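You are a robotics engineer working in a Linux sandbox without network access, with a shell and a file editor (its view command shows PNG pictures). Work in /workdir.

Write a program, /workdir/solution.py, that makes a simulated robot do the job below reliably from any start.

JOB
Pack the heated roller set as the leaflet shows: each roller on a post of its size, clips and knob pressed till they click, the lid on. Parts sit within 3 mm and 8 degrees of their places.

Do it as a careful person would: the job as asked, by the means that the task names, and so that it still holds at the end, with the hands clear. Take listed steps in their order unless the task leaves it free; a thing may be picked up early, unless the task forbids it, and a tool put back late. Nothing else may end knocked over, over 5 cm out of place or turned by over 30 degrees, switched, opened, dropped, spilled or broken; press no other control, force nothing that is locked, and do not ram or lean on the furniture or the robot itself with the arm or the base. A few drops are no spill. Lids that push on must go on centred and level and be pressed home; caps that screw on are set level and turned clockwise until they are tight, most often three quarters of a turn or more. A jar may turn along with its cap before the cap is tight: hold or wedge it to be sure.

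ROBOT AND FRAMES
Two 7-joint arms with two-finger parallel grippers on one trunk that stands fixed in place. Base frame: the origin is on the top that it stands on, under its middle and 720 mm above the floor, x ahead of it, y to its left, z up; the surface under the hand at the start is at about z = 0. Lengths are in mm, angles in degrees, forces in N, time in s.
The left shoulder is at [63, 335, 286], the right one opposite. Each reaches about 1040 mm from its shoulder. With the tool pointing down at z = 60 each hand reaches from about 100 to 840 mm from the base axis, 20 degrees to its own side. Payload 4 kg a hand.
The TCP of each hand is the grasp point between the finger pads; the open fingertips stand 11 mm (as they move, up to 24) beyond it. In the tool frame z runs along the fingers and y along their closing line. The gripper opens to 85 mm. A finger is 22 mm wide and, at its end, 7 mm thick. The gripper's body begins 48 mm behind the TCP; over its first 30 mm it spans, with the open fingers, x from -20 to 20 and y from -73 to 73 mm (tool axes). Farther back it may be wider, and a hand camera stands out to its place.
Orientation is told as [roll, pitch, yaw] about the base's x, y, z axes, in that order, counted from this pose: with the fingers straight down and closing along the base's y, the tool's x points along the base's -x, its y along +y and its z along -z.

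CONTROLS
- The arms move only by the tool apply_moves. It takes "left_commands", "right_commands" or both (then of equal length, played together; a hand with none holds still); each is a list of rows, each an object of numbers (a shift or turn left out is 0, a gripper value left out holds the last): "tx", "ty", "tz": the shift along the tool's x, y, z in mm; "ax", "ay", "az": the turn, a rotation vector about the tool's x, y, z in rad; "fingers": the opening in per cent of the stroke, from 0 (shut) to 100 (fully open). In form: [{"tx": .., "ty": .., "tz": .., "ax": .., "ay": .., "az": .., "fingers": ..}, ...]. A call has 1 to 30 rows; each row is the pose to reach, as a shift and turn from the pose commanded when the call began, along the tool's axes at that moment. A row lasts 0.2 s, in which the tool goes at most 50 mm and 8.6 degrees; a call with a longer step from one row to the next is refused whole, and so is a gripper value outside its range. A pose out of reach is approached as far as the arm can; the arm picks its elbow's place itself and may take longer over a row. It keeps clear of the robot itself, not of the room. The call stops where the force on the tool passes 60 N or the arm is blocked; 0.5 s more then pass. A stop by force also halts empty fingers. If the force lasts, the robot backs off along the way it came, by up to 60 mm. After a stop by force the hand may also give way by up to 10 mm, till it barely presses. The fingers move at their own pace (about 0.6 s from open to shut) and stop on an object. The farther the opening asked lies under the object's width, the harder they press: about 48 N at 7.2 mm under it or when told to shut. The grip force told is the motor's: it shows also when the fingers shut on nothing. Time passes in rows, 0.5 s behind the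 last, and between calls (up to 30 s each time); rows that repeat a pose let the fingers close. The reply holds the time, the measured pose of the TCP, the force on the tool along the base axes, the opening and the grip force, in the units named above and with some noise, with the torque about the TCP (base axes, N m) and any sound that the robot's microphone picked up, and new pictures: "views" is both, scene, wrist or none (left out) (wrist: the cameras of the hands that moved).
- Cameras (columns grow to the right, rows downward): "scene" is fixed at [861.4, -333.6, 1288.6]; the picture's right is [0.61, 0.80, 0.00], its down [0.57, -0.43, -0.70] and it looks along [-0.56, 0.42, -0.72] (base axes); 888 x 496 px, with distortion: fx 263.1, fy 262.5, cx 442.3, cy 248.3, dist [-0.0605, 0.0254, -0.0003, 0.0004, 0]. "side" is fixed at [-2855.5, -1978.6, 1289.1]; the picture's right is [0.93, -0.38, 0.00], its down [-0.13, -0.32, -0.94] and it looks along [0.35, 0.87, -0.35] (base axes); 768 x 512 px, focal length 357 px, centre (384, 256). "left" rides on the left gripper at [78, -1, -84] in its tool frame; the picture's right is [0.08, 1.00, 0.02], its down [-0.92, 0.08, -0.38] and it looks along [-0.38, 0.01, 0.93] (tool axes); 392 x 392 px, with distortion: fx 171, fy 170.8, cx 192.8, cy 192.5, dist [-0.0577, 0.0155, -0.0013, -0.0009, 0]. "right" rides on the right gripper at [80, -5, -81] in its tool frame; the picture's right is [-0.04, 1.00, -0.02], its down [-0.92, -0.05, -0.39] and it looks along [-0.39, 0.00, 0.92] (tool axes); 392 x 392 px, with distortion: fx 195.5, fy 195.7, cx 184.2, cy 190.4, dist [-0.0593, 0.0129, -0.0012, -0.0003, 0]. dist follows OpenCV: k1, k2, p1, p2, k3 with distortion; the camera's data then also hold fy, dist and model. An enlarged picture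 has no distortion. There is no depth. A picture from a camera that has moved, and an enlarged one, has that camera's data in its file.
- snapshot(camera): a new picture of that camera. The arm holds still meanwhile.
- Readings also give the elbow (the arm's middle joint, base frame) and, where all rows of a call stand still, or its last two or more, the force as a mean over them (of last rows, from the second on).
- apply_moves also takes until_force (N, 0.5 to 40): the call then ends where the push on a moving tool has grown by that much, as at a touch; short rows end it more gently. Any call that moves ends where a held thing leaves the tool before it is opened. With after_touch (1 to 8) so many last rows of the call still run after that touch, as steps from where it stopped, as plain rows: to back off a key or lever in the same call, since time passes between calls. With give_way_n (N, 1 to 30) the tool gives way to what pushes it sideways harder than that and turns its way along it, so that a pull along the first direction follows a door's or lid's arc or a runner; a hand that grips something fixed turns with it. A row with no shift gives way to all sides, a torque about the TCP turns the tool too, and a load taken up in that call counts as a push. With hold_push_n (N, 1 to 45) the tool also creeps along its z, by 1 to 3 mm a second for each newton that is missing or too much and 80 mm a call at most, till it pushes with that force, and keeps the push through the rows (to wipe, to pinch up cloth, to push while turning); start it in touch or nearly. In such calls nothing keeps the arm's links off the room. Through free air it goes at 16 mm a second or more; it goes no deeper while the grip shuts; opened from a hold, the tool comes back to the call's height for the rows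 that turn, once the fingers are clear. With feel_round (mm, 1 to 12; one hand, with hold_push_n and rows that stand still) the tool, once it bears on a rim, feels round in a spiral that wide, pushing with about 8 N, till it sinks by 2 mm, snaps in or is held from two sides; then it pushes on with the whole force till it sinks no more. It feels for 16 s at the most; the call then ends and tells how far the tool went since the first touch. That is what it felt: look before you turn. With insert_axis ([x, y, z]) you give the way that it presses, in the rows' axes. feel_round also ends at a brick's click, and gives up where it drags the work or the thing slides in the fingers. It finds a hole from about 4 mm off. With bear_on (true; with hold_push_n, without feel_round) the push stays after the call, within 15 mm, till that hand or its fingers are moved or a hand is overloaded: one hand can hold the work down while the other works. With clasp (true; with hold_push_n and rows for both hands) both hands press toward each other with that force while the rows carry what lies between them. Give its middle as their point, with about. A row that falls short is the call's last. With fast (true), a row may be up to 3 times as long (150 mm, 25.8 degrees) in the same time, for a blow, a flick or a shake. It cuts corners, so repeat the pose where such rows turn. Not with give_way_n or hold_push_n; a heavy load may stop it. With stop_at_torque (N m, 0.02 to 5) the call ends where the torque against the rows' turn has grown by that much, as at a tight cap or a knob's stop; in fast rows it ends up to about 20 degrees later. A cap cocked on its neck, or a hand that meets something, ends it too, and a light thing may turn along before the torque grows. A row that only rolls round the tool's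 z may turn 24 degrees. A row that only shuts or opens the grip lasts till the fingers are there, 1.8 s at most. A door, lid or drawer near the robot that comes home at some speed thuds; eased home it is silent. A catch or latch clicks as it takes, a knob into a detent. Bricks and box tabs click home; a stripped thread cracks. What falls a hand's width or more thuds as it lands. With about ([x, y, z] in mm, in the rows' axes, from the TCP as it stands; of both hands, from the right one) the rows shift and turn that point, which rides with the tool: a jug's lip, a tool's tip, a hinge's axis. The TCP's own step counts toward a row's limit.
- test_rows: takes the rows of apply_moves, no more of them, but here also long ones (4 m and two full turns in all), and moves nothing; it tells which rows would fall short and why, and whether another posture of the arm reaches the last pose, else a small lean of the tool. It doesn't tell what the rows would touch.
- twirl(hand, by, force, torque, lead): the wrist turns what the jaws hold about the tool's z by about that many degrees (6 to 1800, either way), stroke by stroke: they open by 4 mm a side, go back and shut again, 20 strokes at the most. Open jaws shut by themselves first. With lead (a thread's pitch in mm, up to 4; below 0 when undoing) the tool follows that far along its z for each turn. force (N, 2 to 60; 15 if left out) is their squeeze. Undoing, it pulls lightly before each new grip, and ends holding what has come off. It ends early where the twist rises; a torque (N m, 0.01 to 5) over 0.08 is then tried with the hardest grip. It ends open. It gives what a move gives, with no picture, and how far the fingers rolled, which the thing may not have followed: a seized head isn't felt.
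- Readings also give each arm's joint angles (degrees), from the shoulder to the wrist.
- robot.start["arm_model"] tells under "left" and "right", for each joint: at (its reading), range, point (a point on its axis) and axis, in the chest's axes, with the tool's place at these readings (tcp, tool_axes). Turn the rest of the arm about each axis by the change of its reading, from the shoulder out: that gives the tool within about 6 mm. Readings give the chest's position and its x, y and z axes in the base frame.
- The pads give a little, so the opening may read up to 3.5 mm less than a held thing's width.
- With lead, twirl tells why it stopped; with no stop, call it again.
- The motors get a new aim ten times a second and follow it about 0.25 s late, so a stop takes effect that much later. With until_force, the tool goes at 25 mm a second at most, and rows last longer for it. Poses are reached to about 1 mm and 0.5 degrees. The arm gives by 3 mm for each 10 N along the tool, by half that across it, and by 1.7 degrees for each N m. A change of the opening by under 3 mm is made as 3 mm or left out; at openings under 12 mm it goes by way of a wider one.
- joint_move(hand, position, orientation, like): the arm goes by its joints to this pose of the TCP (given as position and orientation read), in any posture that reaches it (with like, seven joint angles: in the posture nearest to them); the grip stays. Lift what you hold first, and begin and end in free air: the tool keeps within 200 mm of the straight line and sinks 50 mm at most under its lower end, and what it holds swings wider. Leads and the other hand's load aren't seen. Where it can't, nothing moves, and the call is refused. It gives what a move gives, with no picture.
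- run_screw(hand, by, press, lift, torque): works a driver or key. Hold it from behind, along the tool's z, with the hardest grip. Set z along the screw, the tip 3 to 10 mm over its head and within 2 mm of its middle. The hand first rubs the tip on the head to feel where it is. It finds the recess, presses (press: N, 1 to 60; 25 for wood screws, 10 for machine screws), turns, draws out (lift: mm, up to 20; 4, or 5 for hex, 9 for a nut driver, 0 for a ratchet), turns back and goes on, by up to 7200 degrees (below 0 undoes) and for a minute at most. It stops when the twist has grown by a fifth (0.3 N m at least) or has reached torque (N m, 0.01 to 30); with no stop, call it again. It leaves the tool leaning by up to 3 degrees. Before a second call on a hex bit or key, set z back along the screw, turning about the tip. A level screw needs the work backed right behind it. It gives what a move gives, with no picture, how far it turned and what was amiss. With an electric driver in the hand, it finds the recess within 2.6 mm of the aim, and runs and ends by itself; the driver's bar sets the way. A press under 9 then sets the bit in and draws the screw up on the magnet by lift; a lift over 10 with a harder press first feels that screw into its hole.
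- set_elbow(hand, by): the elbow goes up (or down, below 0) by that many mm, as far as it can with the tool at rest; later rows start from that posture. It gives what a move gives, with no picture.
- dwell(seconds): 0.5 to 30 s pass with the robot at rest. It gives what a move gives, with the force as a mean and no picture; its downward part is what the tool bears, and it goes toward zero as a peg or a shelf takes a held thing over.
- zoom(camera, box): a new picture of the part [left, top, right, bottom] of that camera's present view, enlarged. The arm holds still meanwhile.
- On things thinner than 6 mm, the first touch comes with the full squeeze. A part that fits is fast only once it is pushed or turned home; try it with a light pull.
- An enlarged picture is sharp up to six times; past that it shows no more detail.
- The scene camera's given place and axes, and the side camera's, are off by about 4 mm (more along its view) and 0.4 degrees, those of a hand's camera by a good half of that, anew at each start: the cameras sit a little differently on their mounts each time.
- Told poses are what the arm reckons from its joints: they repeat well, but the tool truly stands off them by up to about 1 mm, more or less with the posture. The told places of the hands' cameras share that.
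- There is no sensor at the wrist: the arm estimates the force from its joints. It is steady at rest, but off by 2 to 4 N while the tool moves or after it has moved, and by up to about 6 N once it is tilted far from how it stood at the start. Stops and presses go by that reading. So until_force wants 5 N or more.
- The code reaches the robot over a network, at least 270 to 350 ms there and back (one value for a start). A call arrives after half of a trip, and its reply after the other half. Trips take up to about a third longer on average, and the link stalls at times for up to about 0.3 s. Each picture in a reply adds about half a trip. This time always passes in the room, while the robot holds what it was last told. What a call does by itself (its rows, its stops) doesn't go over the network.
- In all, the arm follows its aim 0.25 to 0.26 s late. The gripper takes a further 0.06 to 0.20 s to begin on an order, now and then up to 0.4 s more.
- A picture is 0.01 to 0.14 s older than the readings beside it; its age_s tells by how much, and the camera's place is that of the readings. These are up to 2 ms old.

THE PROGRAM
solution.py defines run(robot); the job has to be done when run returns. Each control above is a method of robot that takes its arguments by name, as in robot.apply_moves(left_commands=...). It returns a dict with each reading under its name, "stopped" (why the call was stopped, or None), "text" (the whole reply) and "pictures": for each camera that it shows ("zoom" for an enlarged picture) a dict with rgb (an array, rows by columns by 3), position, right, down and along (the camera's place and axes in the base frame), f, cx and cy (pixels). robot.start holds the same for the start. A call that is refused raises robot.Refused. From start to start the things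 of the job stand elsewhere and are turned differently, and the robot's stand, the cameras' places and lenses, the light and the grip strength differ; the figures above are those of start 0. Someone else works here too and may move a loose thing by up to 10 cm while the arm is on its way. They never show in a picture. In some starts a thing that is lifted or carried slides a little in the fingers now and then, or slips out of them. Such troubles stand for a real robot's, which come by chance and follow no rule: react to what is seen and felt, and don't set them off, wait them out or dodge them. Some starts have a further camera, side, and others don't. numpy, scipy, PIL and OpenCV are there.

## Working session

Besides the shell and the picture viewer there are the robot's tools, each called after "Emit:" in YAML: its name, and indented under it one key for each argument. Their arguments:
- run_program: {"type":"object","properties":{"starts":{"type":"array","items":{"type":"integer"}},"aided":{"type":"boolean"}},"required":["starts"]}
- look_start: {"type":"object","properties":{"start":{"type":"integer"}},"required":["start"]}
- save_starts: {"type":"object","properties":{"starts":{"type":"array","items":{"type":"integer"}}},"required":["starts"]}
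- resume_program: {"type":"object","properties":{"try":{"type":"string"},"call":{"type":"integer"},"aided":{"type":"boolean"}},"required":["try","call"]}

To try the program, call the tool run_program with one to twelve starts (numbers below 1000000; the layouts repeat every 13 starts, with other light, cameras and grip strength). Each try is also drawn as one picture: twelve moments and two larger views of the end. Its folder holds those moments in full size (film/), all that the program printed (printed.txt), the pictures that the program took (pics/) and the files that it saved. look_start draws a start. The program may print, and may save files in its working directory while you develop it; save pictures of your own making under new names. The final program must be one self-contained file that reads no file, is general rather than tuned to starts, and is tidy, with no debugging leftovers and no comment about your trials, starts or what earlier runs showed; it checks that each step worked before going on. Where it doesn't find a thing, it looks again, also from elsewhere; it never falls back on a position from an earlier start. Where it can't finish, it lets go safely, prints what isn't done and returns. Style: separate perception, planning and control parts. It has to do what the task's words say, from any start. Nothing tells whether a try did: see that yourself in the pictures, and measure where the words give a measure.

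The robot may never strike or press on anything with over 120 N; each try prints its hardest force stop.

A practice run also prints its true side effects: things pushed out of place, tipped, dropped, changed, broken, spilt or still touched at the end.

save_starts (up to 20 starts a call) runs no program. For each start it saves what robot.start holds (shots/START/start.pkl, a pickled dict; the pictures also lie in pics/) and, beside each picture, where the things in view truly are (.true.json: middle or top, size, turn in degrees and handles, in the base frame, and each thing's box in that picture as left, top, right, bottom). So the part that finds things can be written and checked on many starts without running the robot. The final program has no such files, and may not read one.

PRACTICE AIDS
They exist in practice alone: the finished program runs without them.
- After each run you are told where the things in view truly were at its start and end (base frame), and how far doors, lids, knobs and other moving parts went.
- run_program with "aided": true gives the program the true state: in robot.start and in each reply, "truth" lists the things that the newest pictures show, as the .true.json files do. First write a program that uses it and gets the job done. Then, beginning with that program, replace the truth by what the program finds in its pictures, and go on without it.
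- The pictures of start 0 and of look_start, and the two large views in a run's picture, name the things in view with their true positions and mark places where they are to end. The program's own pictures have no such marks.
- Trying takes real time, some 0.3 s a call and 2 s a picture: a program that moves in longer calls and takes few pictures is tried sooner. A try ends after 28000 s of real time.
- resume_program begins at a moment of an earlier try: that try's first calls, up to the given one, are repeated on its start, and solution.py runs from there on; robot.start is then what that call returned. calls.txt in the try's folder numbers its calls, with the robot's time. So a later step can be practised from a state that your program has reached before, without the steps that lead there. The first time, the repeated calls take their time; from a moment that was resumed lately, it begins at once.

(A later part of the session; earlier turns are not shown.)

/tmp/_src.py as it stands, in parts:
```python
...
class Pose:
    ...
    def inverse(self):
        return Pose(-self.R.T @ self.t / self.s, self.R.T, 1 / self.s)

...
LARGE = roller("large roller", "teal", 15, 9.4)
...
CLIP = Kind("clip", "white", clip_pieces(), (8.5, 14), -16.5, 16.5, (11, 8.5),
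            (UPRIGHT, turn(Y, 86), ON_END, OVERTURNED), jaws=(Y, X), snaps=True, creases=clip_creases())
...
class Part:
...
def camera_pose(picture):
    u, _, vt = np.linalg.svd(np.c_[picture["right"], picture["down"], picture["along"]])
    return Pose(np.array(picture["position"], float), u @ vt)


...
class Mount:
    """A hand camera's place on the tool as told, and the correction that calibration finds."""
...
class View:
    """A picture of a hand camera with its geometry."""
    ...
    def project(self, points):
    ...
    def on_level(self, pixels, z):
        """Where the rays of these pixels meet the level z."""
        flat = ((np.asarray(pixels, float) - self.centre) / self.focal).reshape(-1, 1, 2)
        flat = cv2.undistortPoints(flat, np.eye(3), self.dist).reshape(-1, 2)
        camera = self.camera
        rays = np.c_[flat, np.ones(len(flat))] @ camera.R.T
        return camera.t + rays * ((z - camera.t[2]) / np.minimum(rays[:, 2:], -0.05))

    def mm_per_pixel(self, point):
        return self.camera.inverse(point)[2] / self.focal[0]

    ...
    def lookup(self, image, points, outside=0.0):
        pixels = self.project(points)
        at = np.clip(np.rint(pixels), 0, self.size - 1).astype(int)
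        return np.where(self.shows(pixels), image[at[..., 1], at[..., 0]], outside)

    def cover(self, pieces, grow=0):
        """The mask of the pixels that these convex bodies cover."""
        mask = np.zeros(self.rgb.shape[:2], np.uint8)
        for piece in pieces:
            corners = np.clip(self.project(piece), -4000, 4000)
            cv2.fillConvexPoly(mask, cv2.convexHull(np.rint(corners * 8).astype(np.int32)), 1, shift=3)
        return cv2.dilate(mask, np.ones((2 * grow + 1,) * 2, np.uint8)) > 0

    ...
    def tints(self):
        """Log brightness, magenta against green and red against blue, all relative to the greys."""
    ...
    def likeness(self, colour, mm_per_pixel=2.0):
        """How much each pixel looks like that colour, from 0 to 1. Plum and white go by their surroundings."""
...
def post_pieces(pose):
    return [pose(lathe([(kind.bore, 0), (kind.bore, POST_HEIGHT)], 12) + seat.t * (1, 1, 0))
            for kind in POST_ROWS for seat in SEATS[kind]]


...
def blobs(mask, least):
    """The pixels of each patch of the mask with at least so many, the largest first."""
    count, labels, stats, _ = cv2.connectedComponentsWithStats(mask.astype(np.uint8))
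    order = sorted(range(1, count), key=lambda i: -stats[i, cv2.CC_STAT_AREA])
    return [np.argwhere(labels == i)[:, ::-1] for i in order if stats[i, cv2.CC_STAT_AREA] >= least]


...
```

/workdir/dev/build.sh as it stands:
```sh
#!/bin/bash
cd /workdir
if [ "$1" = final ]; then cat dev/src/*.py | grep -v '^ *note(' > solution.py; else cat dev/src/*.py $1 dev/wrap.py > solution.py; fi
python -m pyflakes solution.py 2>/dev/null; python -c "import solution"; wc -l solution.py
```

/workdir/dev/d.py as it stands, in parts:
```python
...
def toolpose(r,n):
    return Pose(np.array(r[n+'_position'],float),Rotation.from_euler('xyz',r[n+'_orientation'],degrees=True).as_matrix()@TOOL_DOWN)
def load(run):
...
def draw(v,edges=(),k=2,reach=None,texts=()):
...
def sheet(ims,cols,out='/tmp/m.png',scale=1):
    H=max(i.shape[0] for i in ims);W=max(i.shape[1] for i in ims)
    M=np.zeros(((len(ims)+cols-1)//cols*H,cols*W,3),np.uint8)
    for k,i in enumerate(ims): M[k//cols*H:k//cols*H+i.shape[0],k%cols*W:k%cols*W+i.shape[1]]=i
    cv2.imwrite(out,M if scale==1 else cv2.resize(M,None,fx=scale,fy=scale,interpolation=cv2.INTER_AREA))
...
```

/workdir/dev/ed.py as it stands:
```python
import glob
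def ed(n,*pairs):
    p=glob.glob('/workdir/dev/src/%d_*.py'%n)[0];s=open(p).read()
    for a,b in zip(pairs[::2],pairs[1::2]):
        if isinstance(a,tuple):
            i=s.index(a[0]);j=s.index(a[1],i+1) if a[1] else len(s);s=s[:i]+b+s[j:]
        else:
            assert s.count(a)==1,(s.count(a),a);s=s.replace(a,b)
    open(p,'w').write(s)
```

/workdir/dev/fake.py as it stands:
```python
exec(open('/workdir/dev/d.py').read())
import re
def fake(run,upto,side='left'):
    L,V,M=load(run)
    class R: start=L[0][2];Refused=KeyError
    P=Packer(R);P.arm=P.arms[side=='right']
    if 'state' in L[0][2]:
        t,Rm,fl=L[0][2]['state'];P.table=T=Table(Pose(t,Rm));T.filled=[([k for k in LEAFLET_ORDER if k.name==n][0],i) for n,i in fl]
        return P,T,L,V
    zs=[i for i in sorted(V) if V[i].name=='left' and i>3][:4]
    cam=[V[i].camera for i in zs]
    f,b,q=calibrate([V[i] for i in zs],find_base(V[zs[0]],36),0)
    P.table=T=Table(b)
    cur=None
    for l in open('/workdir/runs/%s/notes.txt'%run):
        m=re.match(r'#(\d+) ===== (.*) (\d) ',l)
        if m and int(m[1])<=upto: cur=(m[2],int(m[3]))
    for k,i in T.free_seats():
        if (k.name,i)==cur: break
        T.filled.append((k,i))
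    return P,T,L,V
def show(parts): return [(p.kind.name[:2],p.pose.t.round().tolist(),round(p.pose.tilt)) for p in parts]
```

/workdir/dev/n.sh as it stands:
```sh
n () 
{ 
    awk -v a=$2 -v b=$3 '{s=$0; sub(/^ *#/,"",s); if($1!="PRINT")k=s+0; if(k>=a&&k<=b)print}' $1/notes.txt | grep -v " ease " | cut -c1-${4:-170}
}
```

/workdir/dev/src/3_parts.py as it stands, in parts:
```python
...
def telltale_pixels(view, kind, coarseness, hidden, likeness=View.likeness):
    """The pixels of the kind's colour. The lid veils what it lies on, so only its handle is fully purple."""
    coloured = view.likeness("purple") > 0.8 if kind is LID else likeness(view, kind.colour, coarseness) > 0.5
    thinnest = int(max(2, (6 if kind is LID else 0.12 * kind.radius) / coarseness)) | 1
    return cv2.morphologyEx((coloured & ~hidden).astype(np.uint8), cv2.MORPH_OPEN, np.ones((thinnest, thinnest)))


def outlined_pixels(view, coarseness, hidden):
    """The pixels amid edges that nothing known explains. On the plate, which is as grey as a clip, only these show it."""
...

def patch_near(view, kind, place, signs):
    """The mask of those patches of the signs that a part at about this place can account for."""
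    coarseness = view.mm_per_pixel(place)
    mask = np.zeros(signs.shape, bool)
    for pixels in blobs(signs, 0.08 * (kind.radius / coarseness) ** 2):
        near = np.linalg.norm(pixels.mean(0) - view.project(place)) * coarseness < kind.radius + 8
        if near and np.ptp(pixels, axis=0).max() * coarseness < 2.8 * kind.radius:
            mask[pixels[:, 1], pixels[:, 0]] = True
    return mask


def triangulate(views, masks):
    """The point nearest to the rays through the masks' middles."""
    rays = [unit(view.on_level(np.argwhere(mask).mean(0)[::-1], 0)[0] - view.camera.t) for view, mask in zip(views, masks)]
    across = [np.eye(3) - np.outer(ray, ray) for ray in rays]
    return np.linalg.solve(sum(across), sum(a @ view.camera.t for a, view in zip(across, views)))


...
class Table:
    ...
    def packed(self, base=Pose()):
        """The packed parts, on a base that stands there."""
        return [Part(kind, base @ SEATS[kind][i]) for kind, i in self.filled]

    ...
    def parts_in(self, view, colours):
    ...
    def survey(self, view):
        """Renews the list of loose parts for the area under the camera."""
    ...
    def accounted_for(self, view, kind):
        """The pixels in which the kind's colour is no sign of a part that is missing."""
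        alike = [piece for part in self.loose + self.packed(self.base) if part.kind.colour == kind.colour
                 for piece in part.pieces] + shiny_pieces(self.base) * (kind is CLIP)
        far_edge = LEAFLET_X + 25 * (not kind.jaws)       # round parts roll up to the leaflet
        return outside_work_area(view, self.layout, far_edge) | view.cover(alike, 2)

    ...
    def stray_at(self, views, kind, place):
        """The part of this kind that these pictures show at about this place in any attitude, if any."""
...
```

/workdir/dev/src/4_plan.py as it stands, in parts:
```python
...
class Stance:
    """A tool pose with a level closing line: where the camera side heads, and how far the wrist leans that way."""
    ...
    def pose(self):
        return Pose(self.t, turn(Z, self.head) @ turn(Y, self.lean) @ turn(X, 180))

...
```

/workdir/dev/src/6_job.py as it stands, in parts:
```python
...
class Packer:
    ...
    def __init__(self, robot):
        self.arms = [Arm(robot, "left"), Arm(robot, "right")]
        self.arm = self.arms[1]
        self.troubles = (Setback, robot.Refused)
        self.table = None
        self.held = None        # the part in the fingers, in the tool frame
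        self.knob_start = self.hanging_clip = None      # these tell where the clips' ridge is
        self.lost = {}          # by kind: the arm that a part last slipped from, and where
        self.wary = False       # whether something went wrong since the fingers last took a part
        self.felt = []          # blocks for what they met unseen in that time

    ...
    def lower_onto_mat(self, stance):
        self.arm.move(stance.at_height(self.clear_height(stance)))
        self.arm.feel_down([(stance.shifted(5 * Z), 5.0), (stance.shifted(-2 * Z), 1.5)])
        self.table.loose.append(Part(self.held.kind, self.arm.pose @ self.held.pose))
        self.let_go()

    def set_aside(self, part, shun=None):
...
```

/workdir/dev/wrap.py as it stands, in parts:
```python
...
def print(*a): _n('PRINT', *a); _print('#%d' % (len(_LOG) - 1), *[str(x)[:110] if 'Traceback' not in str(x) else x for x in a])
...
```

```bash
cd /workdir/runs; . ../dev/n.sh; n 029_start6 10 630 130 | grep -v "held\|mount\|survey\|seated\|fits?\| base \|drift\|felt"
```

```text
#10 ===== clip 1 1138.2
#18 stray clip [239.97 201.71  57.19] [-0.36 -0.93  0.09] 1.217 | vs truth [-1.03 -0.29 -0.81] 24.0 84
#28 stray clip [239.97 201.57  57.84] [-0.36 -0.93  0.12] 1.233 | vs truth [-1.03 -0.43 -0.16] 24.0 84
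#28 aside clip [239.97 201.57  57.84] 83.257 [419.09   6.26  21.02] 90.0
#30 take clip [240.11 201.51  58.08] [ 0.14 -0.07  0.24] -60.184 83.257 0.438 grasp 68.036 0 3.206 | vs truth [-0.89 -0.49  0.08] 
#33 gripped -3.82 26.5 [-1.   0.9  2.3]
#39 ===== clip 1 1257.3
#45 take clip [ 236.06 -238.37   22.78] [-0.07  0.4  -0.76] 4.25 0.0 0.871 grasp 4.237 16 8.031 | vs truth [-0.94 -0.37  0.78] -86
#48 gripped 0.0 38.4 [-0.6  2.1  0.6]
#53 place 0.124 16.119 [196.86 200.42  65.58]
   #55 1292s heard: snap
PRINT filled clip
#60 ===== clip 2 1297.2
#66 take clip [ 255.16 -296.12   27.36] [-0.03  0.06 -0.98] -0.452 0.0 0.899 grasp -0.409 16 11.575
#69 gripped -0.0 36.0 [-0.9  1.   0.9]
#74 place -0.61 15.925 [195.92 156.83  64.14]
   #76 1331s heard: snap
PRINT filled clip
#81 ===== clip 3 1336.5
PRINT Setback with the clip: no loose clip is to be seen
#97 ===== clip 3 1375.5
#122 stray clip [240.9  242.62  42.78] [ 0.25  0.43 -0.86] 0.806
#134 stray clip [411.65   6.74  27.24] [ 0.02 -1.   -0.08] 0.935 | vs truth [-7.35  1.74  7.24] 80.0 90
PRINT Setback with the clip: no loose clip is to be seen
#204 ===== clip 3 1605.6
#229 stray clip [241.26 242.21  38.72] [ 0.27  0.37 -0.89] 0.811
#280 stray clip [412.52   7.68  22.97] [-0.59  0.21 -0.78] 0.77 | vs truth [-6.48  2.68  2.97] 80.0 90
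PRINT Setback with the clip: the clip is not where it seemed to be
#299 ===== clip 3 1801.5
#322 stray clip [264.72  54.1   55.82] [-0.    0.62  0.78] 0.823 | vs truth [ 15.72  -9.9  -16.18] 78.0 0
PRINT Setback with the clip: no loose clip is to be seen
#392 ===== clip 3 1986.9
#407 stray clip [245.97 239.58  37.93] [ 0.63  0.   -0.78] 0.811
#422 stray clip [249.7   51.37  32.86] [-0.02  0.37 -0.93] 0.766
#430 stray clip [411.41   6.03  32.17] [ 0.14  0.97 -0.2 ] 0.942 | vs truth [-7.59  1.03 12.17] 80.0 90
#467 stray clip [411.04   6.37  35.75] [ 0.02  0.99 -0.1 ] 0.918 | vs truth [-7.96  1.37 15.75] 80.0 90
PRINT Setback with the clip: no loose clip is to be seen
#491 ===== clip 3 2219.3
#528 stray clip [418.65   4.2   20.13] [0.01 1.   0.01] 1.052 | vs truth [-0.35 -0.8   0.13] 80.0 90
#536 stray clip [412.69   5.23  21.62] [ 0.12 -0.98 -0.14] 1.059 | vs truth [-6.31  0.23  1.62] 80.0 90
#536 aside clip [412.69   5.23  21.62] 97.943 [358.41 -93.33  15.57] 90.0
#538 take clip [412.79   5.77  20.41] [ 0.1   0.54 -1.21] -87.305 97.943 0.381 grasp 186.814 8 -1.428 | vs truth [-6.21  0.77  0.4
#541 gripped -0.313 34.1 [-1.7  1.2  2.1]
   #545 2405s stopped in row 24 (right hand): the force on the tool changed by as much as was asked; the commanded pose now lies o
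#547 ===== clip 3 2408.8
#557 stray clip [353.09 -97.86  20.16] [ 0.72 -0.7   0.01] 1.278 | vs truth [-0.91 -0.86  0.16] -15.0 90
PRINT Setback with the clip: there is no room to move the clip
#557 ===== clip 3 2426.5
#575 stray clip [354.31 -98.1   20.06] [ 0.72 -0.69  0.01] 1.263 | vs truth [ 0.31 -1.1   0.06] -15.0 90
#575 aside clip [354.31 -98.1   20.06] 89.37 [318.69 -53.06  21.02] 90.0
#577 take clip [354.45 -98.05  22.01] [0.14 0.04 1.95] 76.428 89.37 0.873 grasp -44.016 -16 7.141 | vs truth [ 0.45 -1.05  2.01] -
#580 gripped -4.3 22.8 [1.4 0.1 1.2]
#586 ===== clip 3 2572.2
#598 stray clip [345.21 -28.55  43.94] [-0.34 -0.52 -0.78] 0.785
PRINT Setback with the clip: the clip is not where it seemed to be
#598 ===== clip 3 2608.3
#614 stray clip [322.86 -85.86  13.34] [0.92 0.38 0.08] 1.502 | vs truth [-0.14 -0.86  0.34] -67.0 85
#614 aside clip [322.86 -85.86  13.34] 85.348 [358.41 -93.33  15.57] 90.0
#616 take clip [323.15 -85.68  13.71] [0.29 0.18 0.38] -157.439 85.348 0.862 grasp -67.577 8 -0.006 | vs truth [ 0.15 -0.68  0.71]
#619 gripped 0.024 36.7 [-0.8  1.   0.6]
```

```bash
cd /workdir/dev; cat > t14.py <<'E'
exec(open('fake.py').read())
P,T,L,V=fake('029_start6',0,'right')
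T.survey(V[10]);T.loose=[p for p in T.loose if p.kind is not CLIP]
others = post_pieces(T.base) + [piece for part in T.loose+T.packed(T.base) for piece in part.pieces]
ims=[]
for i in (130,132,134):
    v=V[i];co=v.mm_per_pixel(np.array([419,5,20.]))
    im=v.rgb.astype(np.uint8)[...,::-1].copy();h=T.accounted_for(v,CLIP)
    for m,c in ((telltale_pixels(v,CLIP,co,h),(0,0,255)),(outlined_pixels(v,co,h|v.cover(others)),(0,255,0)),(h.astype(np.uint8),(255,0,0))):
        cv2.drawContours(im,cv2.findContours(m,1,1)[0],-1,c,1)
    ims.append(im[::-1,::-1])
sheet(ims,3)
E
python t14.py
```

```text
(no output)
```

View /tmp/m.png

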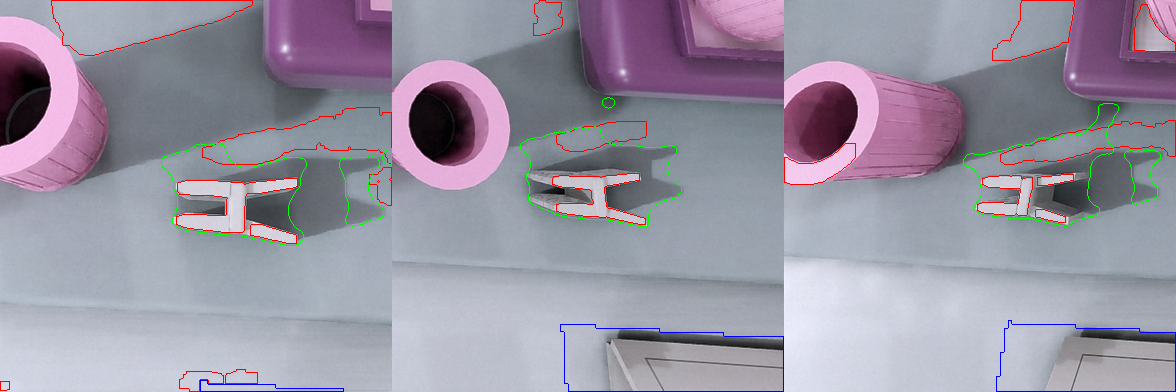

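```bash
cd /workdir/dev; cat > /tmp/e.py <<'E'
from ed import ed
ed(3,('def patch_near(','def triangulate('),'''def patch_near(view, kind, place, signs):
    """The mask of those patches of the signs that a part at about this place can account for."""
    coarseness = view.mm_per_pixel(place)
    patches = [(pixels[:, 1], pixels[:, 0]) for pixels in blobs(signs, 0.08 * (kind.radius / coarseness) ** 2)
               if np.linalg.norm(pixels.mean(0) - view.project(place)) * coarseness < kind.radius + 8
               and np.ptp(pixels, axis=0).max() * coarseness < 2.8 * kind.radius]
    crispness, weights = view.crispness(coarseness), np.zeros(signs.shape)
    for patch in patches:
        weights[patch] = crispness[patch].mean() if kind is CLIP else 1.0
    return weights > 0.4 * weights.max()


''')
ed(6,'''        self.table.loose.append(Part(self.held.kind, self.arm.pose @ self.held.pose))
''','''        self.table.loose.append(Part(self.held.kind, self.arm.pose @ self.held.pose))
        self.lost[self.held.kind] = (self.arm, self.arm.pose.t)
''','# by kind: the arm that a part last slipped from, and where','# by kind: the arm that last lost a part or set one aside, and where')
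E
PYTHONPATH=. python /tmp/e.py; cat > t14.py <<'E'
exec(open('fake.py').read())
P,T,L,V=fake('029_start6',0,'right')
T.survey(V[10]);T.loose=[p for p in T.loose if p.kind is not CLIP]
for i in eval(sys.argv[1]):
    t=time.time();p=T.stray_at([V[j] for j in (i-4,i-2,i)],CLIP,np.array([415,5,  30.]));print(i,p is not None,time.time()-t,show(T.parts_in(V[i-4],['white'])))
E
(python t14.py 134,280,430 & python t14.py 467,528,536; wait)
```

```text
stray clip [419.6    3.99  21.13] [0.01 1.   0.04] 1.323
467 True 9.819616556167603 [('cl', [420.0, 4.0, 22.0], 90)]
stray clip [418.49   3.48  23.07] [ 0.01  1.   -0.07] 1.358
528 True 10.360252618789673 [('cl', [418.0, 4.0, 21.0], 90)]
stray clip [418.56   4.28  20.66] [0.01 1.   0.02] 1.265
536 True 16.145031213760376 [('cl', [418.0, 4.0, 21.0], 90)]
stray clip [418.46   3.36  23.12] [ 0.    1.   -0.06] 1.353
134 True 10.135040760040283 [('cl', [418.0, 4.0, 20.0], 90)]
stray clip [419.71   4.36  18.81] [ 0.01  1.   -0.02] 1.355
280 True 10.648243427276611 [('cl', [420.0, 4.0, 22.0], 90)]
stray clip [418.56   4.33  20.1 ] [0.01 1.   0.01] 1.368
430 True 16.092565059661865 [('cl', [419.0, 4.0, 21.0], 90)]
```

```bash
cd /workdir/dev; python strays.py CLIP 022_start3 022_start9 | cut -c1-120; ./build.sh
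```

```text
022_start3 482 72 (array([0.19, 0.23, 0.15]), 72, 0) 1.37 16.8s
022_start3 490 72 (array([0.2 , 0.2 , 0.26]), 72, 0) 1.35 16.0s
022_start9 399 90 (array([-0.49,  0.61,  1.44]), 90, 0) 1.37 17.1s
022_start9 407 90 (array([-0.52,  0.33,  1.  ]), 90, -1) 1.17 16.5s
022_start9 478 85 (array([-0.4 ,  0.15,  1.3 ]), 85, 0) 1.36 17.4s
022_start9 579 90 (array([-0.13,  0.13,  0.9 ]), 89, -34) 1.36 17.7s
022_start9 629 0 (array([-0.49,  0.89,  0.88]), 1, 0) 1.28 17.6s
2122 solution.py
```

Emit:
run_program:
  starts: [26,27,28,31,34,38]

```text
start 26: the program ran to its end; ended at 729 s after 386 calls; force stops 0; side effects: none; picture: runs/030_start26/film.png
truly, at the start (base frame, mm): jumbo heated roller middle [293.0, 458.0, 42.0], turned -1.0 degrees; jumbo heated roller middle [378.0, 351.0, 42.0], turned -56.0 degrees; jumbo heated roller middle [445.0, 449.0, 42.0], turned 146.0 degrees; jumbo heated roller middle [497.0, 455.0, 42.0], turned 138.0 degrees; large heated roller middle [292.0, 330.0, 42.0], turned -56.0 degrees; large heated roller middle [390.0, 462.0, 42.0], turned 126.0 degrees; large heated roller middle [443.0, 354.0, 42.0], turned 177.0 degrees; large heated roller middle [513.0, 354.0, 42.0], turned -34.0 degrees; small heated roller middle [306.0, 379.0, 42.0], turned -162.0 degrees; small heated roller middle [360.0, 390.0, 42.0], turned -93.0 degrees; small heated roller middle [410.0, 393.0, 42.0], turned -174.0 degrees; small heated roller middle [483.0, 403.0, 42.0], turned 43.0 degrees; roller set lid middle [472.0, -248.0, 57.0], turned 92.0 degrees; butterfly clip middle [349.0, -153.0, 34.0], turned 93.0 degrees; butterfly clip middle [350.0, -203.0, 34.0], turned -88.0 degrees; butterfly clip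 middle [352.0, -253.0, 34.0], turned -88.0 degrees
truly, at the end (base frame, mm): jumbo heated roller middle [424.0, 137.0, 78.0], turned -31.0 degrees; jumbo heated roller middle [420.0, 249.0, 78.0], turned -26.0 degrees; jumbo heated roller middle [427.0, 80.0, 78.0], turned 151.0 degrees; jumbo heated roller middle [423.0, 193.0, 78.0], turned 136.0 degrees; large heated roller middle [370.0, 247.0, 78.0], turned -57.0 degrees; large heated roller middle [376.0, 78.0, 78.0], turned 126.0 degrees; large heated roller middle [374.0, 135.0, 78.0], turned 177.0 degrees; large heated roller middle [372.0, 190.0, 78.0], turned 20.0 degrees; small heated roller middle [328.0, 189.0, 78.0], turned -161.0 degrees; small heated roller middle [332.0, 77.0, 78.0], turned -93.0 degrees; small heated roller middle [331.0, 133.0, 78.0], turned -166.0 degrees; small heated roller middle [326.0, 245.0, 78.0], turned 43.0 degrees; roller set lid middle [378.0, 163.0, 93.0], turned 92.0 degrees; butterfly clip middle [277.0, 124.0, 70.0], turned 92.0 degrees; butterfly clip middle [274.0, 212.0, 70.0], turned -88.0 degrees; butterfly clip middle [275.0, 168.0, 70.0], turned -88.0 degrees
#386 The set is packed.

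start 27: the program ran to its end; ended at 775 s after 405 calls; force stops 0; side effects: none; picture: runs/030_start27/film.png
truly, at the start (base frame, mm): jumbo heated roller middle [238.0, 438.0, 37.0], turned 168.0 degrees; jumbo heated roller middle [286.0, 331.0, 37.0], turned 121.0 degrees; jumbo heated roller middle [366.0, 429.0, 37.0], turned 161.0 degrees; jumbo heated roller middle [426.0, 436.0, 37.0], turned -50.0 degrees; large heated roller middle [235.0, 339.0, 37.0], turned -76.0 degrees; large heated roller middle [306.0, 440.0, 37.0], turned -121.0 degrees; large heated roller middle [356.0, 317.0, 37.0], turned -107.0 degrees; large heated roller middle [400.0, 331.0, 37.0], turned 155.0 degrees; small heated roller middle [247.0, 386.0, 37.0], turned -8.0 degrees; small heated roller middle [317.0, 384.0, 37.0], turned -74.0 degrees; small heated roller middle [381.0, 388.0, 37.0], turned -84.0 degrees; small heated roller middle [432.0, 384.0, 37.0], turned 53.0 degrees; roller set lid middle [372.0, -250.0, 52.0], turned 90.0 degrees; butterfly clip middle [255.0, -153.0, 28.0], turned -90.0 degrees; butterfly clip middle [255.0, -202.0, 28.0], turned -90.0 degrees; butterfly clip middle [255.0, -250.0, 28.0], turned -90.0 degrees
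truly, at the end (base frame, mm): jumbo heated roller middle [339.0, 238.0, 73.0], turned 88.0 degrees; jumbo heated roller middle [339.0, 182.0, 73.0], turned 80.0 degrees; jumbo heated roller middle [341.0, 70.0, 73.0], turned -168.0 degrees; jumbo heated roller middle [340.0, 126.0, 73.0], turned -50.0 degrees; large heated roller middle [289.0, 237.0, 73.0], turned -98.0 degrees; large heated roller middle [290.0, 125.0, 73.0], turned -118.0 degrees; large heated roller middle [290.0, 182.0, 73.0], turned -127.0 degrees; large heated roller middle [291.0, 70.0, 73.0], turned 156.0 degrees; small heated roller middle [246.0, 237.0, 73.0], turned -23.0 degrees; small heated roller middle [246.0, 125.0, 73.0], turned -69.0 degrees; small heated roller middle [246.0, 69.0, 73.0], turned -83.0 degrees; small heated roller middle [246.0, 182.0, 73.0], turned 111.0 degrees; roller set lid middle [294.0, 154.0, 88.0], turned -90.0 degrees; butterfly clip middle [192.0, 251.0, 65.0], turned -90.0 degrees; butterfly clip middle [192.0, 207.0, 65.0], turned -90.0 degrees; butterfly clip middle [192.0, 162.0, 65.0], turned -90.0 degrees
#405 The set is packed.

start 28: the program ran to its end; ended at 710 s after 390 calls; force stops 0; side effects: none; picture: runs/030_start28/film.png
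truly, at the start (base frame, mm): jumbo heated roller middle [217.0, 439.0, 35.0], turned 169.0 degrees; jumbo heated roller middle [297.0, 357.0, 35.0], turned -168.0 degrees; jumbo heated roller middle [320.0, 465.0, 35.0], turned 168.0 degrees; jumbo heated roller middle [374.0, 475.0, 35.0], turned 32.0 degrees; large heated roller middle [218.0, 345.0, 35.0], turned -12.0 degrees; large heated roller middle [268.0, 440.0, 35.0], turned 163.0 degrees; large heated roller middle [353.0, 353.0, 35.0], turned 125.0 degrees; large heated roller middle [396.0, 345.0, 35.0], turned 154.0 degrees; small heated roller middle [200.0, 398.0, 35.0], turned 42.0 degrees; small heated roller middle [299.0, 413.0, 35.0], turned -164.0 degrees; small heated roller middle [335.0, 421.0, 35.0], turned -151.0 degrees; small heated roller middle [384.0, 407.0, 35.0], turned 143.0 degrees; roller set lid middle [428.0, -197.0, 51.0], turned 98.0 degrees; butterfly clip middle [278.0, -122.0, 22.0], turned 109.0 degrees; butterfly clip middle [309.0, -164.0, 26.0], turned 97.0 degrees; butterfly clip middle [300.0, -216.0, 22.0], turned 103.0 degrees
truly, at the end (base frame, mm): jumbo heated roller middle [342.0, 274.0, 71.0], turned 110.0 degrees; jumbo heated roller middle [349.0, 218.0, 71.0], turned 162.0 degrees; jumbo heated roller middle [356.0, 162.0, 71.0], turned 159.0 degrees; jumbo heated roller middle [363.0, 106.0, 71.0], turned 31.0 degrees; large heated roller middle [293.0, 268.0, 71.0], turned -13.0 degrees; large heated roller middle [299.0, 212.0, 71.0], turned 160.0 degrees; large heated roller middle [306.0, 156.0, 71.0], turned 161.0 degrees; large heated roller middle [313.0, 100.0, 71.0], turned 157.0 degrees; small heated roller middle [249.0, 262.0,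 71.0], turned 52.0 degrees; small heated roller middle [269.0, 96.0, 71.0], turned -160.0 degrees; small heated roller middle [262.0, 151.0, 71.0], turned -152.0 degrees; small heated roller middle [256.0, 207.0, 71.0], turned 145.0 degrees; roller set lid middle [308.0, 185.0, 87.0], turned 97.0 degrees; butterfly clip middle [194.0, 269.0, 64.0], turned 96.0 degrees; butterfly clip middle [199.0, 225.0, 64.0], turned 97.0 degrees; butterfly clip middle [204.0, 181.0, 64.0], turned 97.0 degrees
#390 The set is packed.

start 31: the program ran to its end; ended at 786 s after 411 calls; force stops 0; side effects: none; picture: runs/030_start31/film.png
truly, at the start (base frame, mm): jumbo heated roller middle [270.0, 441.0, 40.0], turned 107.0 degrees; jumbo heated roller middle [361.0, 341.0, 40.0], turned -16.0 degrees; jumbo heated roller middle [393.0, 451.0, 40.0], turned 137.0 degrees; jumbo heated roller middle [463.0, 443.0, 40.0], turned 134.0 degrees; large heated roller middle [285.0, 351.0, 40.0], turned -176.0 degrees; large heated roller middle [344.0, 452.0, 40.0], turned 122.0 degrees; large heated roller middle [433.0, 343.0, 40.0], turned -22.0 degrees; large heated roller middle [486.0, 334.0, 40.0], turned -173.0 degrees; small heated roller middle [311.0, 394.0, 40.0], turned 34.0 degrees; small heated roller middle [376.0, 391.0, 40.0], turned -136.0 degrees; small heated roller middle [421.0, 390.0, 40.0], turned 153.0 degrees; small heated roller middle [459.0, 391.0, 40.0], turned -87.0 degrees; roller set lid middle [478.0, -221.0, 56.0], turned 94.0 degrees; butterfly clip middle [356.0, -135.0, 31.0], turned 94.0 degrees; butterfly clip middle [359.0, -183.0, 31.0], turned 93.0 degrees; butterfly clip middle [340.0, -226.0, 27.0],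 turned 90.0 degrees
truly, at the end (base frame, mm): jumbo heated roller middle [412.0, 257.0, 76.0], turned 79.0 degrees; jumbo heated roller middle [420.0, 145.0, 76.0], turned -55.0 degrees; jumbo heated roller middle [424.0, 88.0, 76.0], turned 137.0 degrees; jumbo heated roller middle [416.0, 201.0, 76.0], turned 133.0 degrees; large heated roller middle [362.0, 252.0, 76.0], turned -176.0 degrees; large heated roller middle [375.0, 85.0, 76.0], turned 121.0 degrees; large heated roller middle [370.0, 141.0, 76.0], turned -3.0 degrees; large heated roller middle [366.0, 197.0, 76.0], turned -154.0 degrees; small heated roller middle [322.0, 193.0, 76.0], turned 32.0 degrees; small heated roller middle [318.0, 249.0, 76.0], turned -136.0 degrees; small heated roller middle [327.0, 137.0, 76.0], turned 155.0 degrees; small heated roller middle [331.0, 82.0, 76.0], turned -86.0 degrees; roller set lid middle [373.0, 169.0, 92.0], turned 94.0 degrees; butterfly clip middle [263.0, 259.0, 69.0], turned 94.0 degrees; butterfly clip middle [273.0, 126.0, 69.0], turned 94.0 degrees; butterfly clip middle [270.0, 170.0, 69.0], turned 95.0 degrees
#411 The set is packed.

start 34: the program ran to its end; ended at 726 s after 387 calls; force stops 0; side effects: none; picture: runs/030_start34/film.png
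truly, at the start (base frame, mm): jumbo heated roller middle [239.0, 468.0, 33.0], turned -47.0 degrees; jumbo heated roller middle [328.0, 373.0, 33.0], turned 123.0 degrees; jumbo heated roller middle [369.0, 496.0, 33.0], turned -26.0 degrees; jumbo heated roller middle [430.0, 499.0, 33.0], turned -11.0 degrees; large heated roller middle [259.0, 367.0, 33.0], turned -126.0 degrees; large heated roller middle [311.0, 481.0, 33.0], turned -39.0 degrees; large heated roller middle [374.0, 400.0, 33.0], turned -119.0 degrees; large heated roller middle [470.0, 380.0, 33.0], turned -123.0 degrees; small heated roller middle [281.0, 414.0, 33.0], turned 17.0 degrees; small heated roller middle [311.0, 438.0, 33.0], turned -87.0 degrees; small heated roller middle [371.0, 443.0, 33.0], turned 46.0 degrees; small heated roller middle [427.0, 444.0, 33.0], turned -71.0 degrees; roller set lid middle [490.0, -176.0, 48.0], turned 98.0 degrees; butterfly clip middle [349.0, -102.0, 19.0], turned 112.0 degrees; butterfly clip middle [361.0, -148.0, 19.0], turned 98.0 degrees; butterfly clip middle [376.0, -192.0, 24.0], turned -82.0 degrees
truly, at the end (base frame, mm): jumbo heated roller middle [392.0, 298.0, 69.0], turned -78.0 degrees; jumbo heated roller middle [408.0, 186.0, 69.0], turned 93.0 degrees; jumbo heated roller middle [400.0, 242.0, 69.0], turned -53.0 degrees; jumbo heated roller middle [417.0, 131.0, 69.0], turned -12.0 degrees; large heated roller middle [343.0, 290.0, 69.0], turned -125.0 degrees; large heated roller middle [367.0, 124.0, 69.0], turned 1.0 degrees; large heated roller middle [351.0, 234.0, 69.0], turned -78.0 degrees; large heated roller middle [359.0, 179.0, 69.0], turned -93.0 degrees; small heated roller middle [299.0, 283.0, 69.0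], turned 22.0 degrees; small heated roller middle [324.0, 117.0, 69.0], turned -87.0 degrees; small heated roller middle [316.0, 172.0, 69.0], turned 46.0 degrees; small heated roller middle [307.0, 228.0, 69.0], turned -67.0 degrees; roller set lid middle [360.0, 207.0, 84.0], turned 98.0 degrees; butterfly clip middle [244.0, 290.0, 61.0], turned 98.0 degrees; butterfly clip middle [250.0, 246.0, 61.0], turned 98.0 degrees; butterfly clip middle [257.0, 202.0, 61.0], turned -82.0 degrees
#387 The set is packed.

start 38: the program ran to its end; ended at 843 s after 445 calls; force stops 0; side effects: none; picture: runs/030_start38/film.png
truly, at the start (base frame, mm): jumbo heated roller middle [235.0, 397.0, 37.0], turned -154.0 degrees; jumbo heated roller middle [310.0, 304.0, 37.0], turned 3.0 degrees; jumbo heated roller middle [365.0, 396.0, 37.0], turned -64.0 degrees; jumbo heated roller middle [417.0, 412.0, 37.0], turned -125.0 degrees; large heated roller middle [262.0, 318.0, 37.0], turned -162.0 degrees; large heated roller middle [302.0, 402.0, 37.0], turned -95.0 degrees; large heated roller middle [363.0, 304.0, 37.0], turned -150.0 degrees; large heated roller middle [440.0, 303.0, 37.0], turned -14.0 degrees; small heated roller middle [263.0, 361.0, 37.0], turned -71.0 degrees; small heated roller middle [315.0, 345.0, 37.0], turned 12.0 degrees; small heated roller middle [376.0, 344.0, 37.0], turned -165.0 degrees; small heated roller middle [413.0, 361.0, 37.0], turned 99.0 degrees; roller set lid middle [364.0, -265.0, 52.0], turned 88.0 degrees; butterfly clip middle [239.0, -156.0, 23.0], turned 78.0 degrees; butterfly clip middle [241.0, -203.0, 23.0], turned 94.0 degrees; butterfly clip middle [261.0, -268.0, 23.0], turned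 93.0 degrees
truly, at the end (base frame, mm): jumbo heated roller middle [351.0, 215.0, 73.0], turned -104.0 degrees; jumbo heated roller middle [350.0, 159.0, 73.0], turned 96.0 degrees; jumbo heated roller middle [346.0, 47.0, 73.0], turned -54.0 degrees; jumbo heated roller middle [348.0, 103.0, 73.0], turned -127.0 degrees; large heated roller middle [300.0, 160.0, 73.0], turned -112.0 degrees; large heated roller middle [296.0, 48.0, 73.0], turned -95.0 degrees; large heated roller middle [298.0, 104.0, 73.0], turned 180.0 degrees; large heated roller middle [301.0, 216.0, 73.0], turned 24.0 degrees; small heated roller middle [258.0, 218.0, 73.0], turned -69.0 degrees; small heated roller middle [251.0, 50.0, 73.0], turned 22.0 degrees; small heated roller middle [256.0, 162.0, 73.0], turned -163.0 degrees; small heated roller middle [253.0, 106.0, 73.0], turned 103.0 degrees; roller set lid middle [304.0, 133.0, 88.0], turned 88.0 degrees; butterfly clip middle [204.0, 234.0, 65.0], turned 88.0 degrees; butterfly clip middle [202.0, 189.0, 65.0], turned 88.0 degrees; butterfly clip middle [201.0, 145.0, 65.0], turned 87.0 degrees
#173 Setback with the large roller: no loose large roller is to be seen
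#414 Setback with the lid: the lid is not where it seemed to be
#445 The set is packed.
```

```bash
cd /workdir/runs; ls 030_start38/film; . ../dev/n.sh; n 030_start38 140 215 150 | grep -v "held\|felt\|seated\|fits?"; echo; n 030_start38 398 432 150 | grep -v "held\|felt"; for r in 030*; do echo $r snaps $(grep -c "heard: snap" $r/notes.txt) $(grep -o "heard: [a-z ]*" $r/notes.txt | grep -v snap | sort | uniq -c); done
```

```text
00_0s.png
01_41s.png
02_69s.png
03_109s.png
04_139s.png
05_199s.png
06_254s.png
07_357s.png
08_442s.png
09_612s.png
10_720s.png
11_843s.png
#141 take large roller [262.19 318.27  36.74] [-0.08 -0.03 -0.43] -0.0 0.0 0.8 grasp -50.0 16 13.48
#144 gripped -2.371 38.9 [ 0.5 -0.5  1.4]
#147 base [ 0.3   0.13 -0.51] 0.07 0.846
#149 place 0.0 15.463 [299.99 160.67  72.8 ]
   #150 293s stopped in row 8 (left hand): the force on the tool changed by as much as was asked; the commanded pose now lies on the row's line, as fa
#156 ===== large roller 3 304.5
#158 survey sm sm sm sm kn cl cl cl cl li
#161 survey kn cl cl cl cl sm sm sm sm li
#164 survey cl kn cl cl cl sm sm sm sm li
#165 drift [ -7.1   2.6  31.8 116.6  -1.8  61.1  39.7]
#167 survey sm sm sm sm cl kn cl cl cl li
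#169 drift [ 17.  -15.4  22.1 130.2   6.5  64.2   1.6]
#171 survey kn cl sm sm sm sm cl cl cl li
#173 survey cl cl cl kn cl sm sm sm sm li
PRINT Setback with the large roller: no loose large roller is to be seen
#173 ===== large roller 3 346.6
#176 drift [ 12.6   1.3 -31.7 113.5   1.1  65.3 -44.7]
#178 base [-0.03 -0.12  0.77] -0.155 0.961
#180 survey sm sm sm sm cl cl cl kn cl li
#190 take large roller [440.9  303.78  36.73] [ 0.03  0.04 -0.3 ] -0.0 0.0 0.8 grasp -40.0 0 15.52
#193 gripped -1.971 38.8 [ 1.2 -0.1  2.6]
#196 base [-0.66  0.52 -0.45] -0.197 0.831
#198 place 0.0 -0.341 [301.28 217.07  73.13]
#203 ===== small roller 0 397.4
#205 survey sm sm sm sm cl cl cl kn cl li
#209 take small roller [314.82 345.54  36.21] [ 0.01  0.05 -1.4 ] 0.0 0.0 0.815 grasp 0.0 0 16.0
#212 gripped -0.578 33.0 [0.6 0.3 1.8]
#215 base [ 0.76 -0.56  0.34] 0.07 0.935

   #402 764s heard: snap
#402 pressed 25 5 [196.9  38.4  84. ] [-0.3 -4.4 24.3]
#406 seated? 0.967 0.809
#406 fits? knob [ 0.55  0.15 -0.28] 0.0 -0.0 -0.275
#406 ===== lid 0 769.0
#408 survey li
PRINT Setback with the lid: the lid is not where it seemed to be
#414 ===== lid 0 780.1
#418 base [1.49 0.08 0.47] 0.068 0.946
#421 survey li
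#427 take lid [ 368.96 -188.04   85.33] [ 0.09 -0.36 -0.11] -2.068 0.0 0.886 grasp 88.172 0 13.883
#430 gripped 0.2 34.6 [-1.1  1.  -0.6]
030_start26 snaps 5
030_start27 snaps 5
030_start28 snaps 5
030_start31 snaps 5
030_start34 snaps 5
030_start38 snaps 5
```

View /workdir/runs/030_start38/film.png

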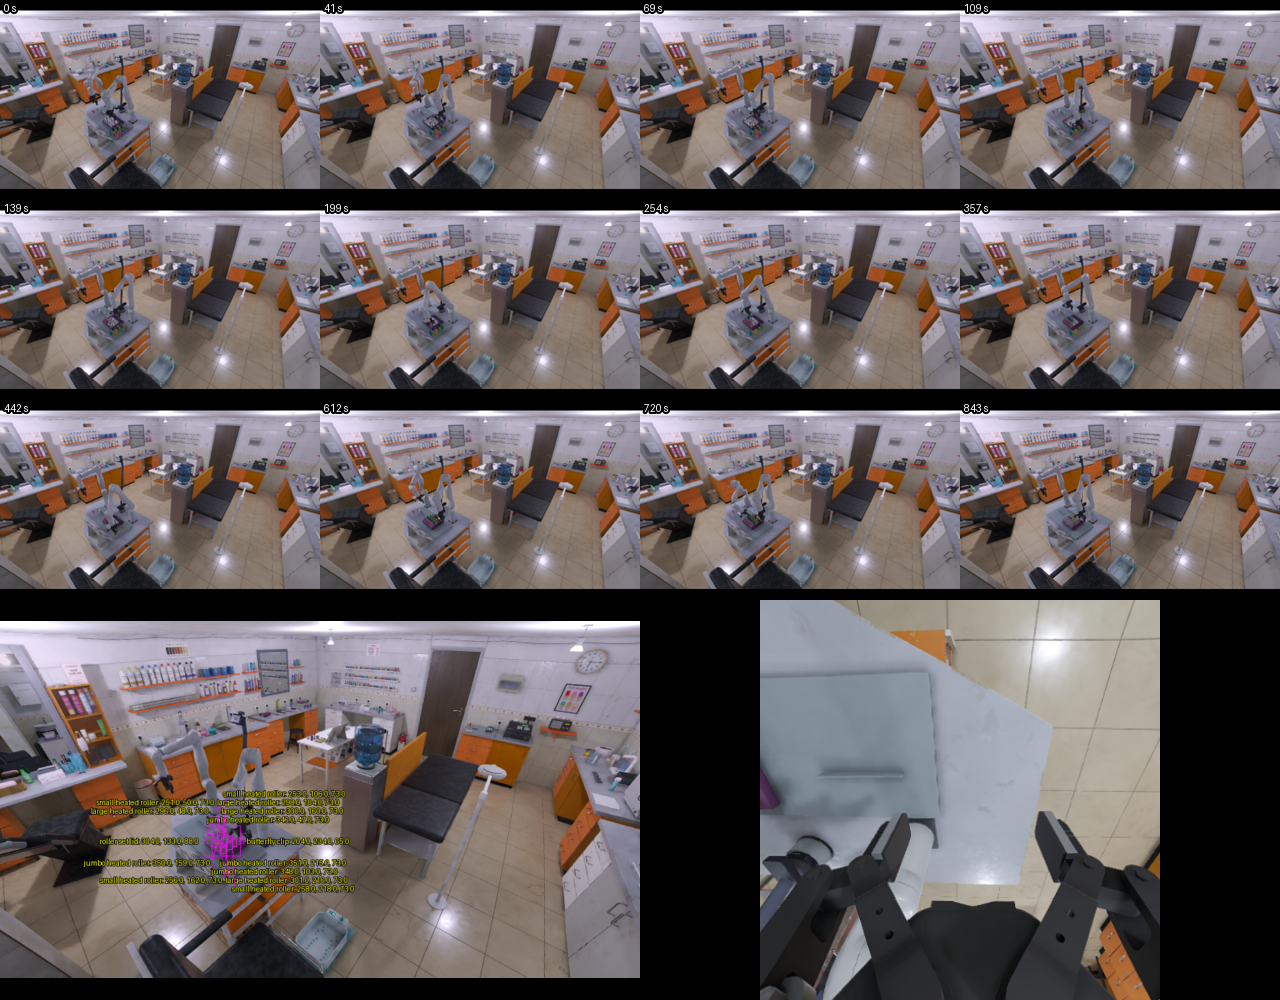

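```bash
cd /workdir/dev; grep -c aside ../runs/030*/notes.txt; cat > t14.py <<'E'
exec(open('fake.py').read())
P,T,L,V=fake('030_start38',157,'left')
ims=[]
_m=merit_of
def merit_of(v,im,p,q):
    r=_m(v,im,p,q)
    if p.kind is LARGE: print(p.pose.t,p.pose.tilt,q,r)
    return r
for i in (135,158,180):
    i=max(j for j in V if j<=i and V[j].kind=='snapshot')
    v=V[i];print(i);T.survey(v);c=np.array([440,303,60.]);print([v.lookup(t,c+(12,0,6)) for t in v.tints()])
    im=v.rgb.astype(np.uint8)[...,::-1].copy()
    cv2.drawContours(im,cv2.findContours((v.likeness('teal')>.5).astype(np.uint8),1,1)[0],-1,(0,0,255),1)
    ims.append(im[::-1,::-1])
for i in (408,410,421): ims.append(draw(V[i],k=1))
sheet(ims,3)
E
python t14.py
```

```text
../runs/030_start26/notes.txt:0
../runs/030_start27/notes.txt:1
../runs/030_start28/notes.txt:0
../runs/030_start31/notes.txt:0
../runs/030_start34/notes.txt:0
../runs/030_start38/notes.txt:1
119
[261.89 318.1   36.23] 0.0 0.955 3.759801631271839
[363.06 304.4   38.54] 0.0 1.0 3.8009532444179057
[array(0., dtype=float32), array(0., dtype=float32), array(0., dtype=float32)]
158
[array(0., dtype=float32), array(0., dtype=float32), array(0., dtype=float32)]
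180
[array(0., dtype=float32), array(0., dtype=float32), array(0., dtype=float32)]
```

View /tmp/m.png

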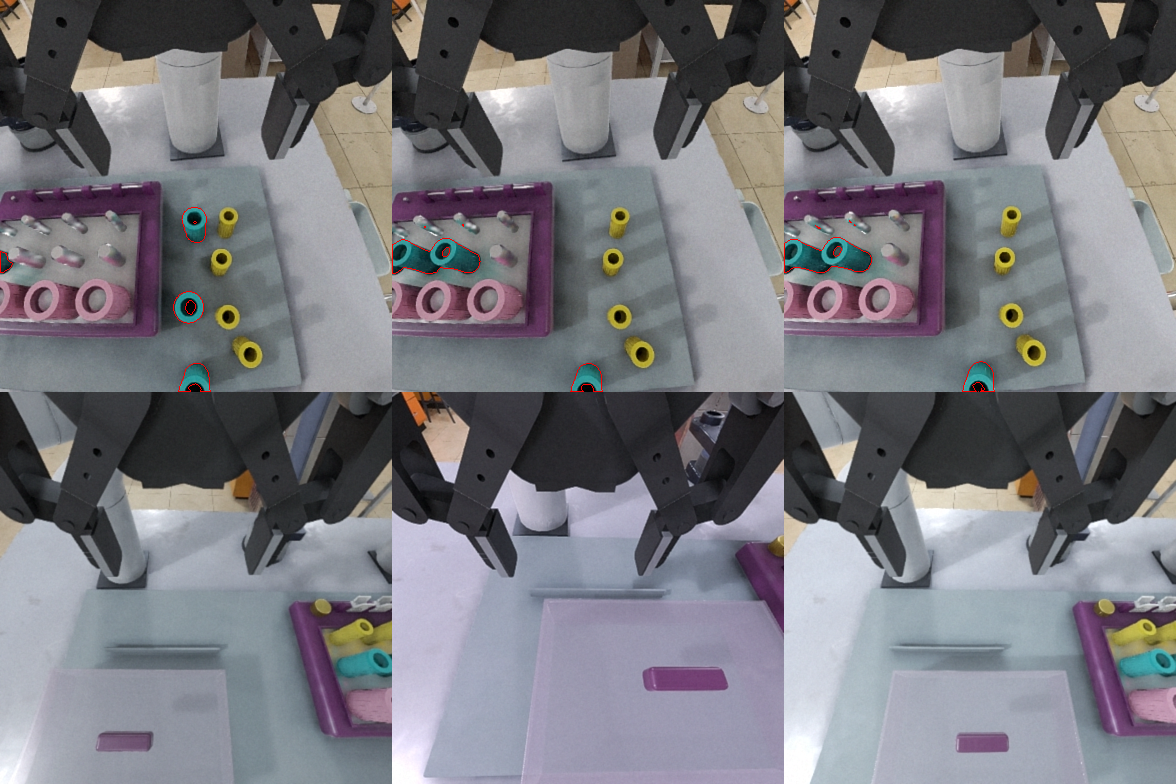

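```bash
cd /workdir/dev; cat > t14.py <<'E'
exec(open('d.py').read())
o=[]
S=[pickle.load(open(f,'rb')) for f in glob.glob('../shots/*/start.pkl')]+[pickle.load(open('../runs/030_start38/log.pkl','rb'))[0][2]]
for st in S:
    for n in('left','right'):
        if n not in st['pictures']: continue
        p=dict(st['pictures'][n])
        if p['rgb'].ndim<3: p['rgb']=cv2.imdecode(p['rgb'],1)
        m=Mount(toolpose(st,n).inverse@camera_pose(p));cam=Stance(np.zeros(3)).pose@m.told
        r,d,a=cam.R.T;v=View({**p,'position':np.zeros(3),'right':r,'down':d,'along':a},m,85)
        e=v.on_level([[v.size[0]/2,0],[0,60],[v.size[0],60]],-266)
        o.append((round(e[0,0]),round(p['f']),v.size[0].item(),round(e[1,1]),round(e[2,1])))
print(o[-2:]);o.sort();print(len(o),o[:12],o[-3:])
E
python t14.py
```

```text
[(71, 223, 392, 192, -241), (82, 188, 392, 254, -222)]
74 [(71, 223, 392, 192, -241), (76, 205, 392, 220, -232), (82, 188, 392, 254, -222), (83, 174, 392, 295, -214), (83, 203, 392, 231, -226), (85, 210, 392, 192, -268), (86, 202, 392, 231, -233), (89, 206, 392, 214, -239), (90, 180, 392, 231, -256), (90, 187, 392, 235, -233), (91, 221, 392, 210, -223), (92, 175, 392, 251, -241)] [(152, 163, 392, 243, -277), (155, 163, 392, 325, -215), (157, 160, 392, 262, -293)]
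```

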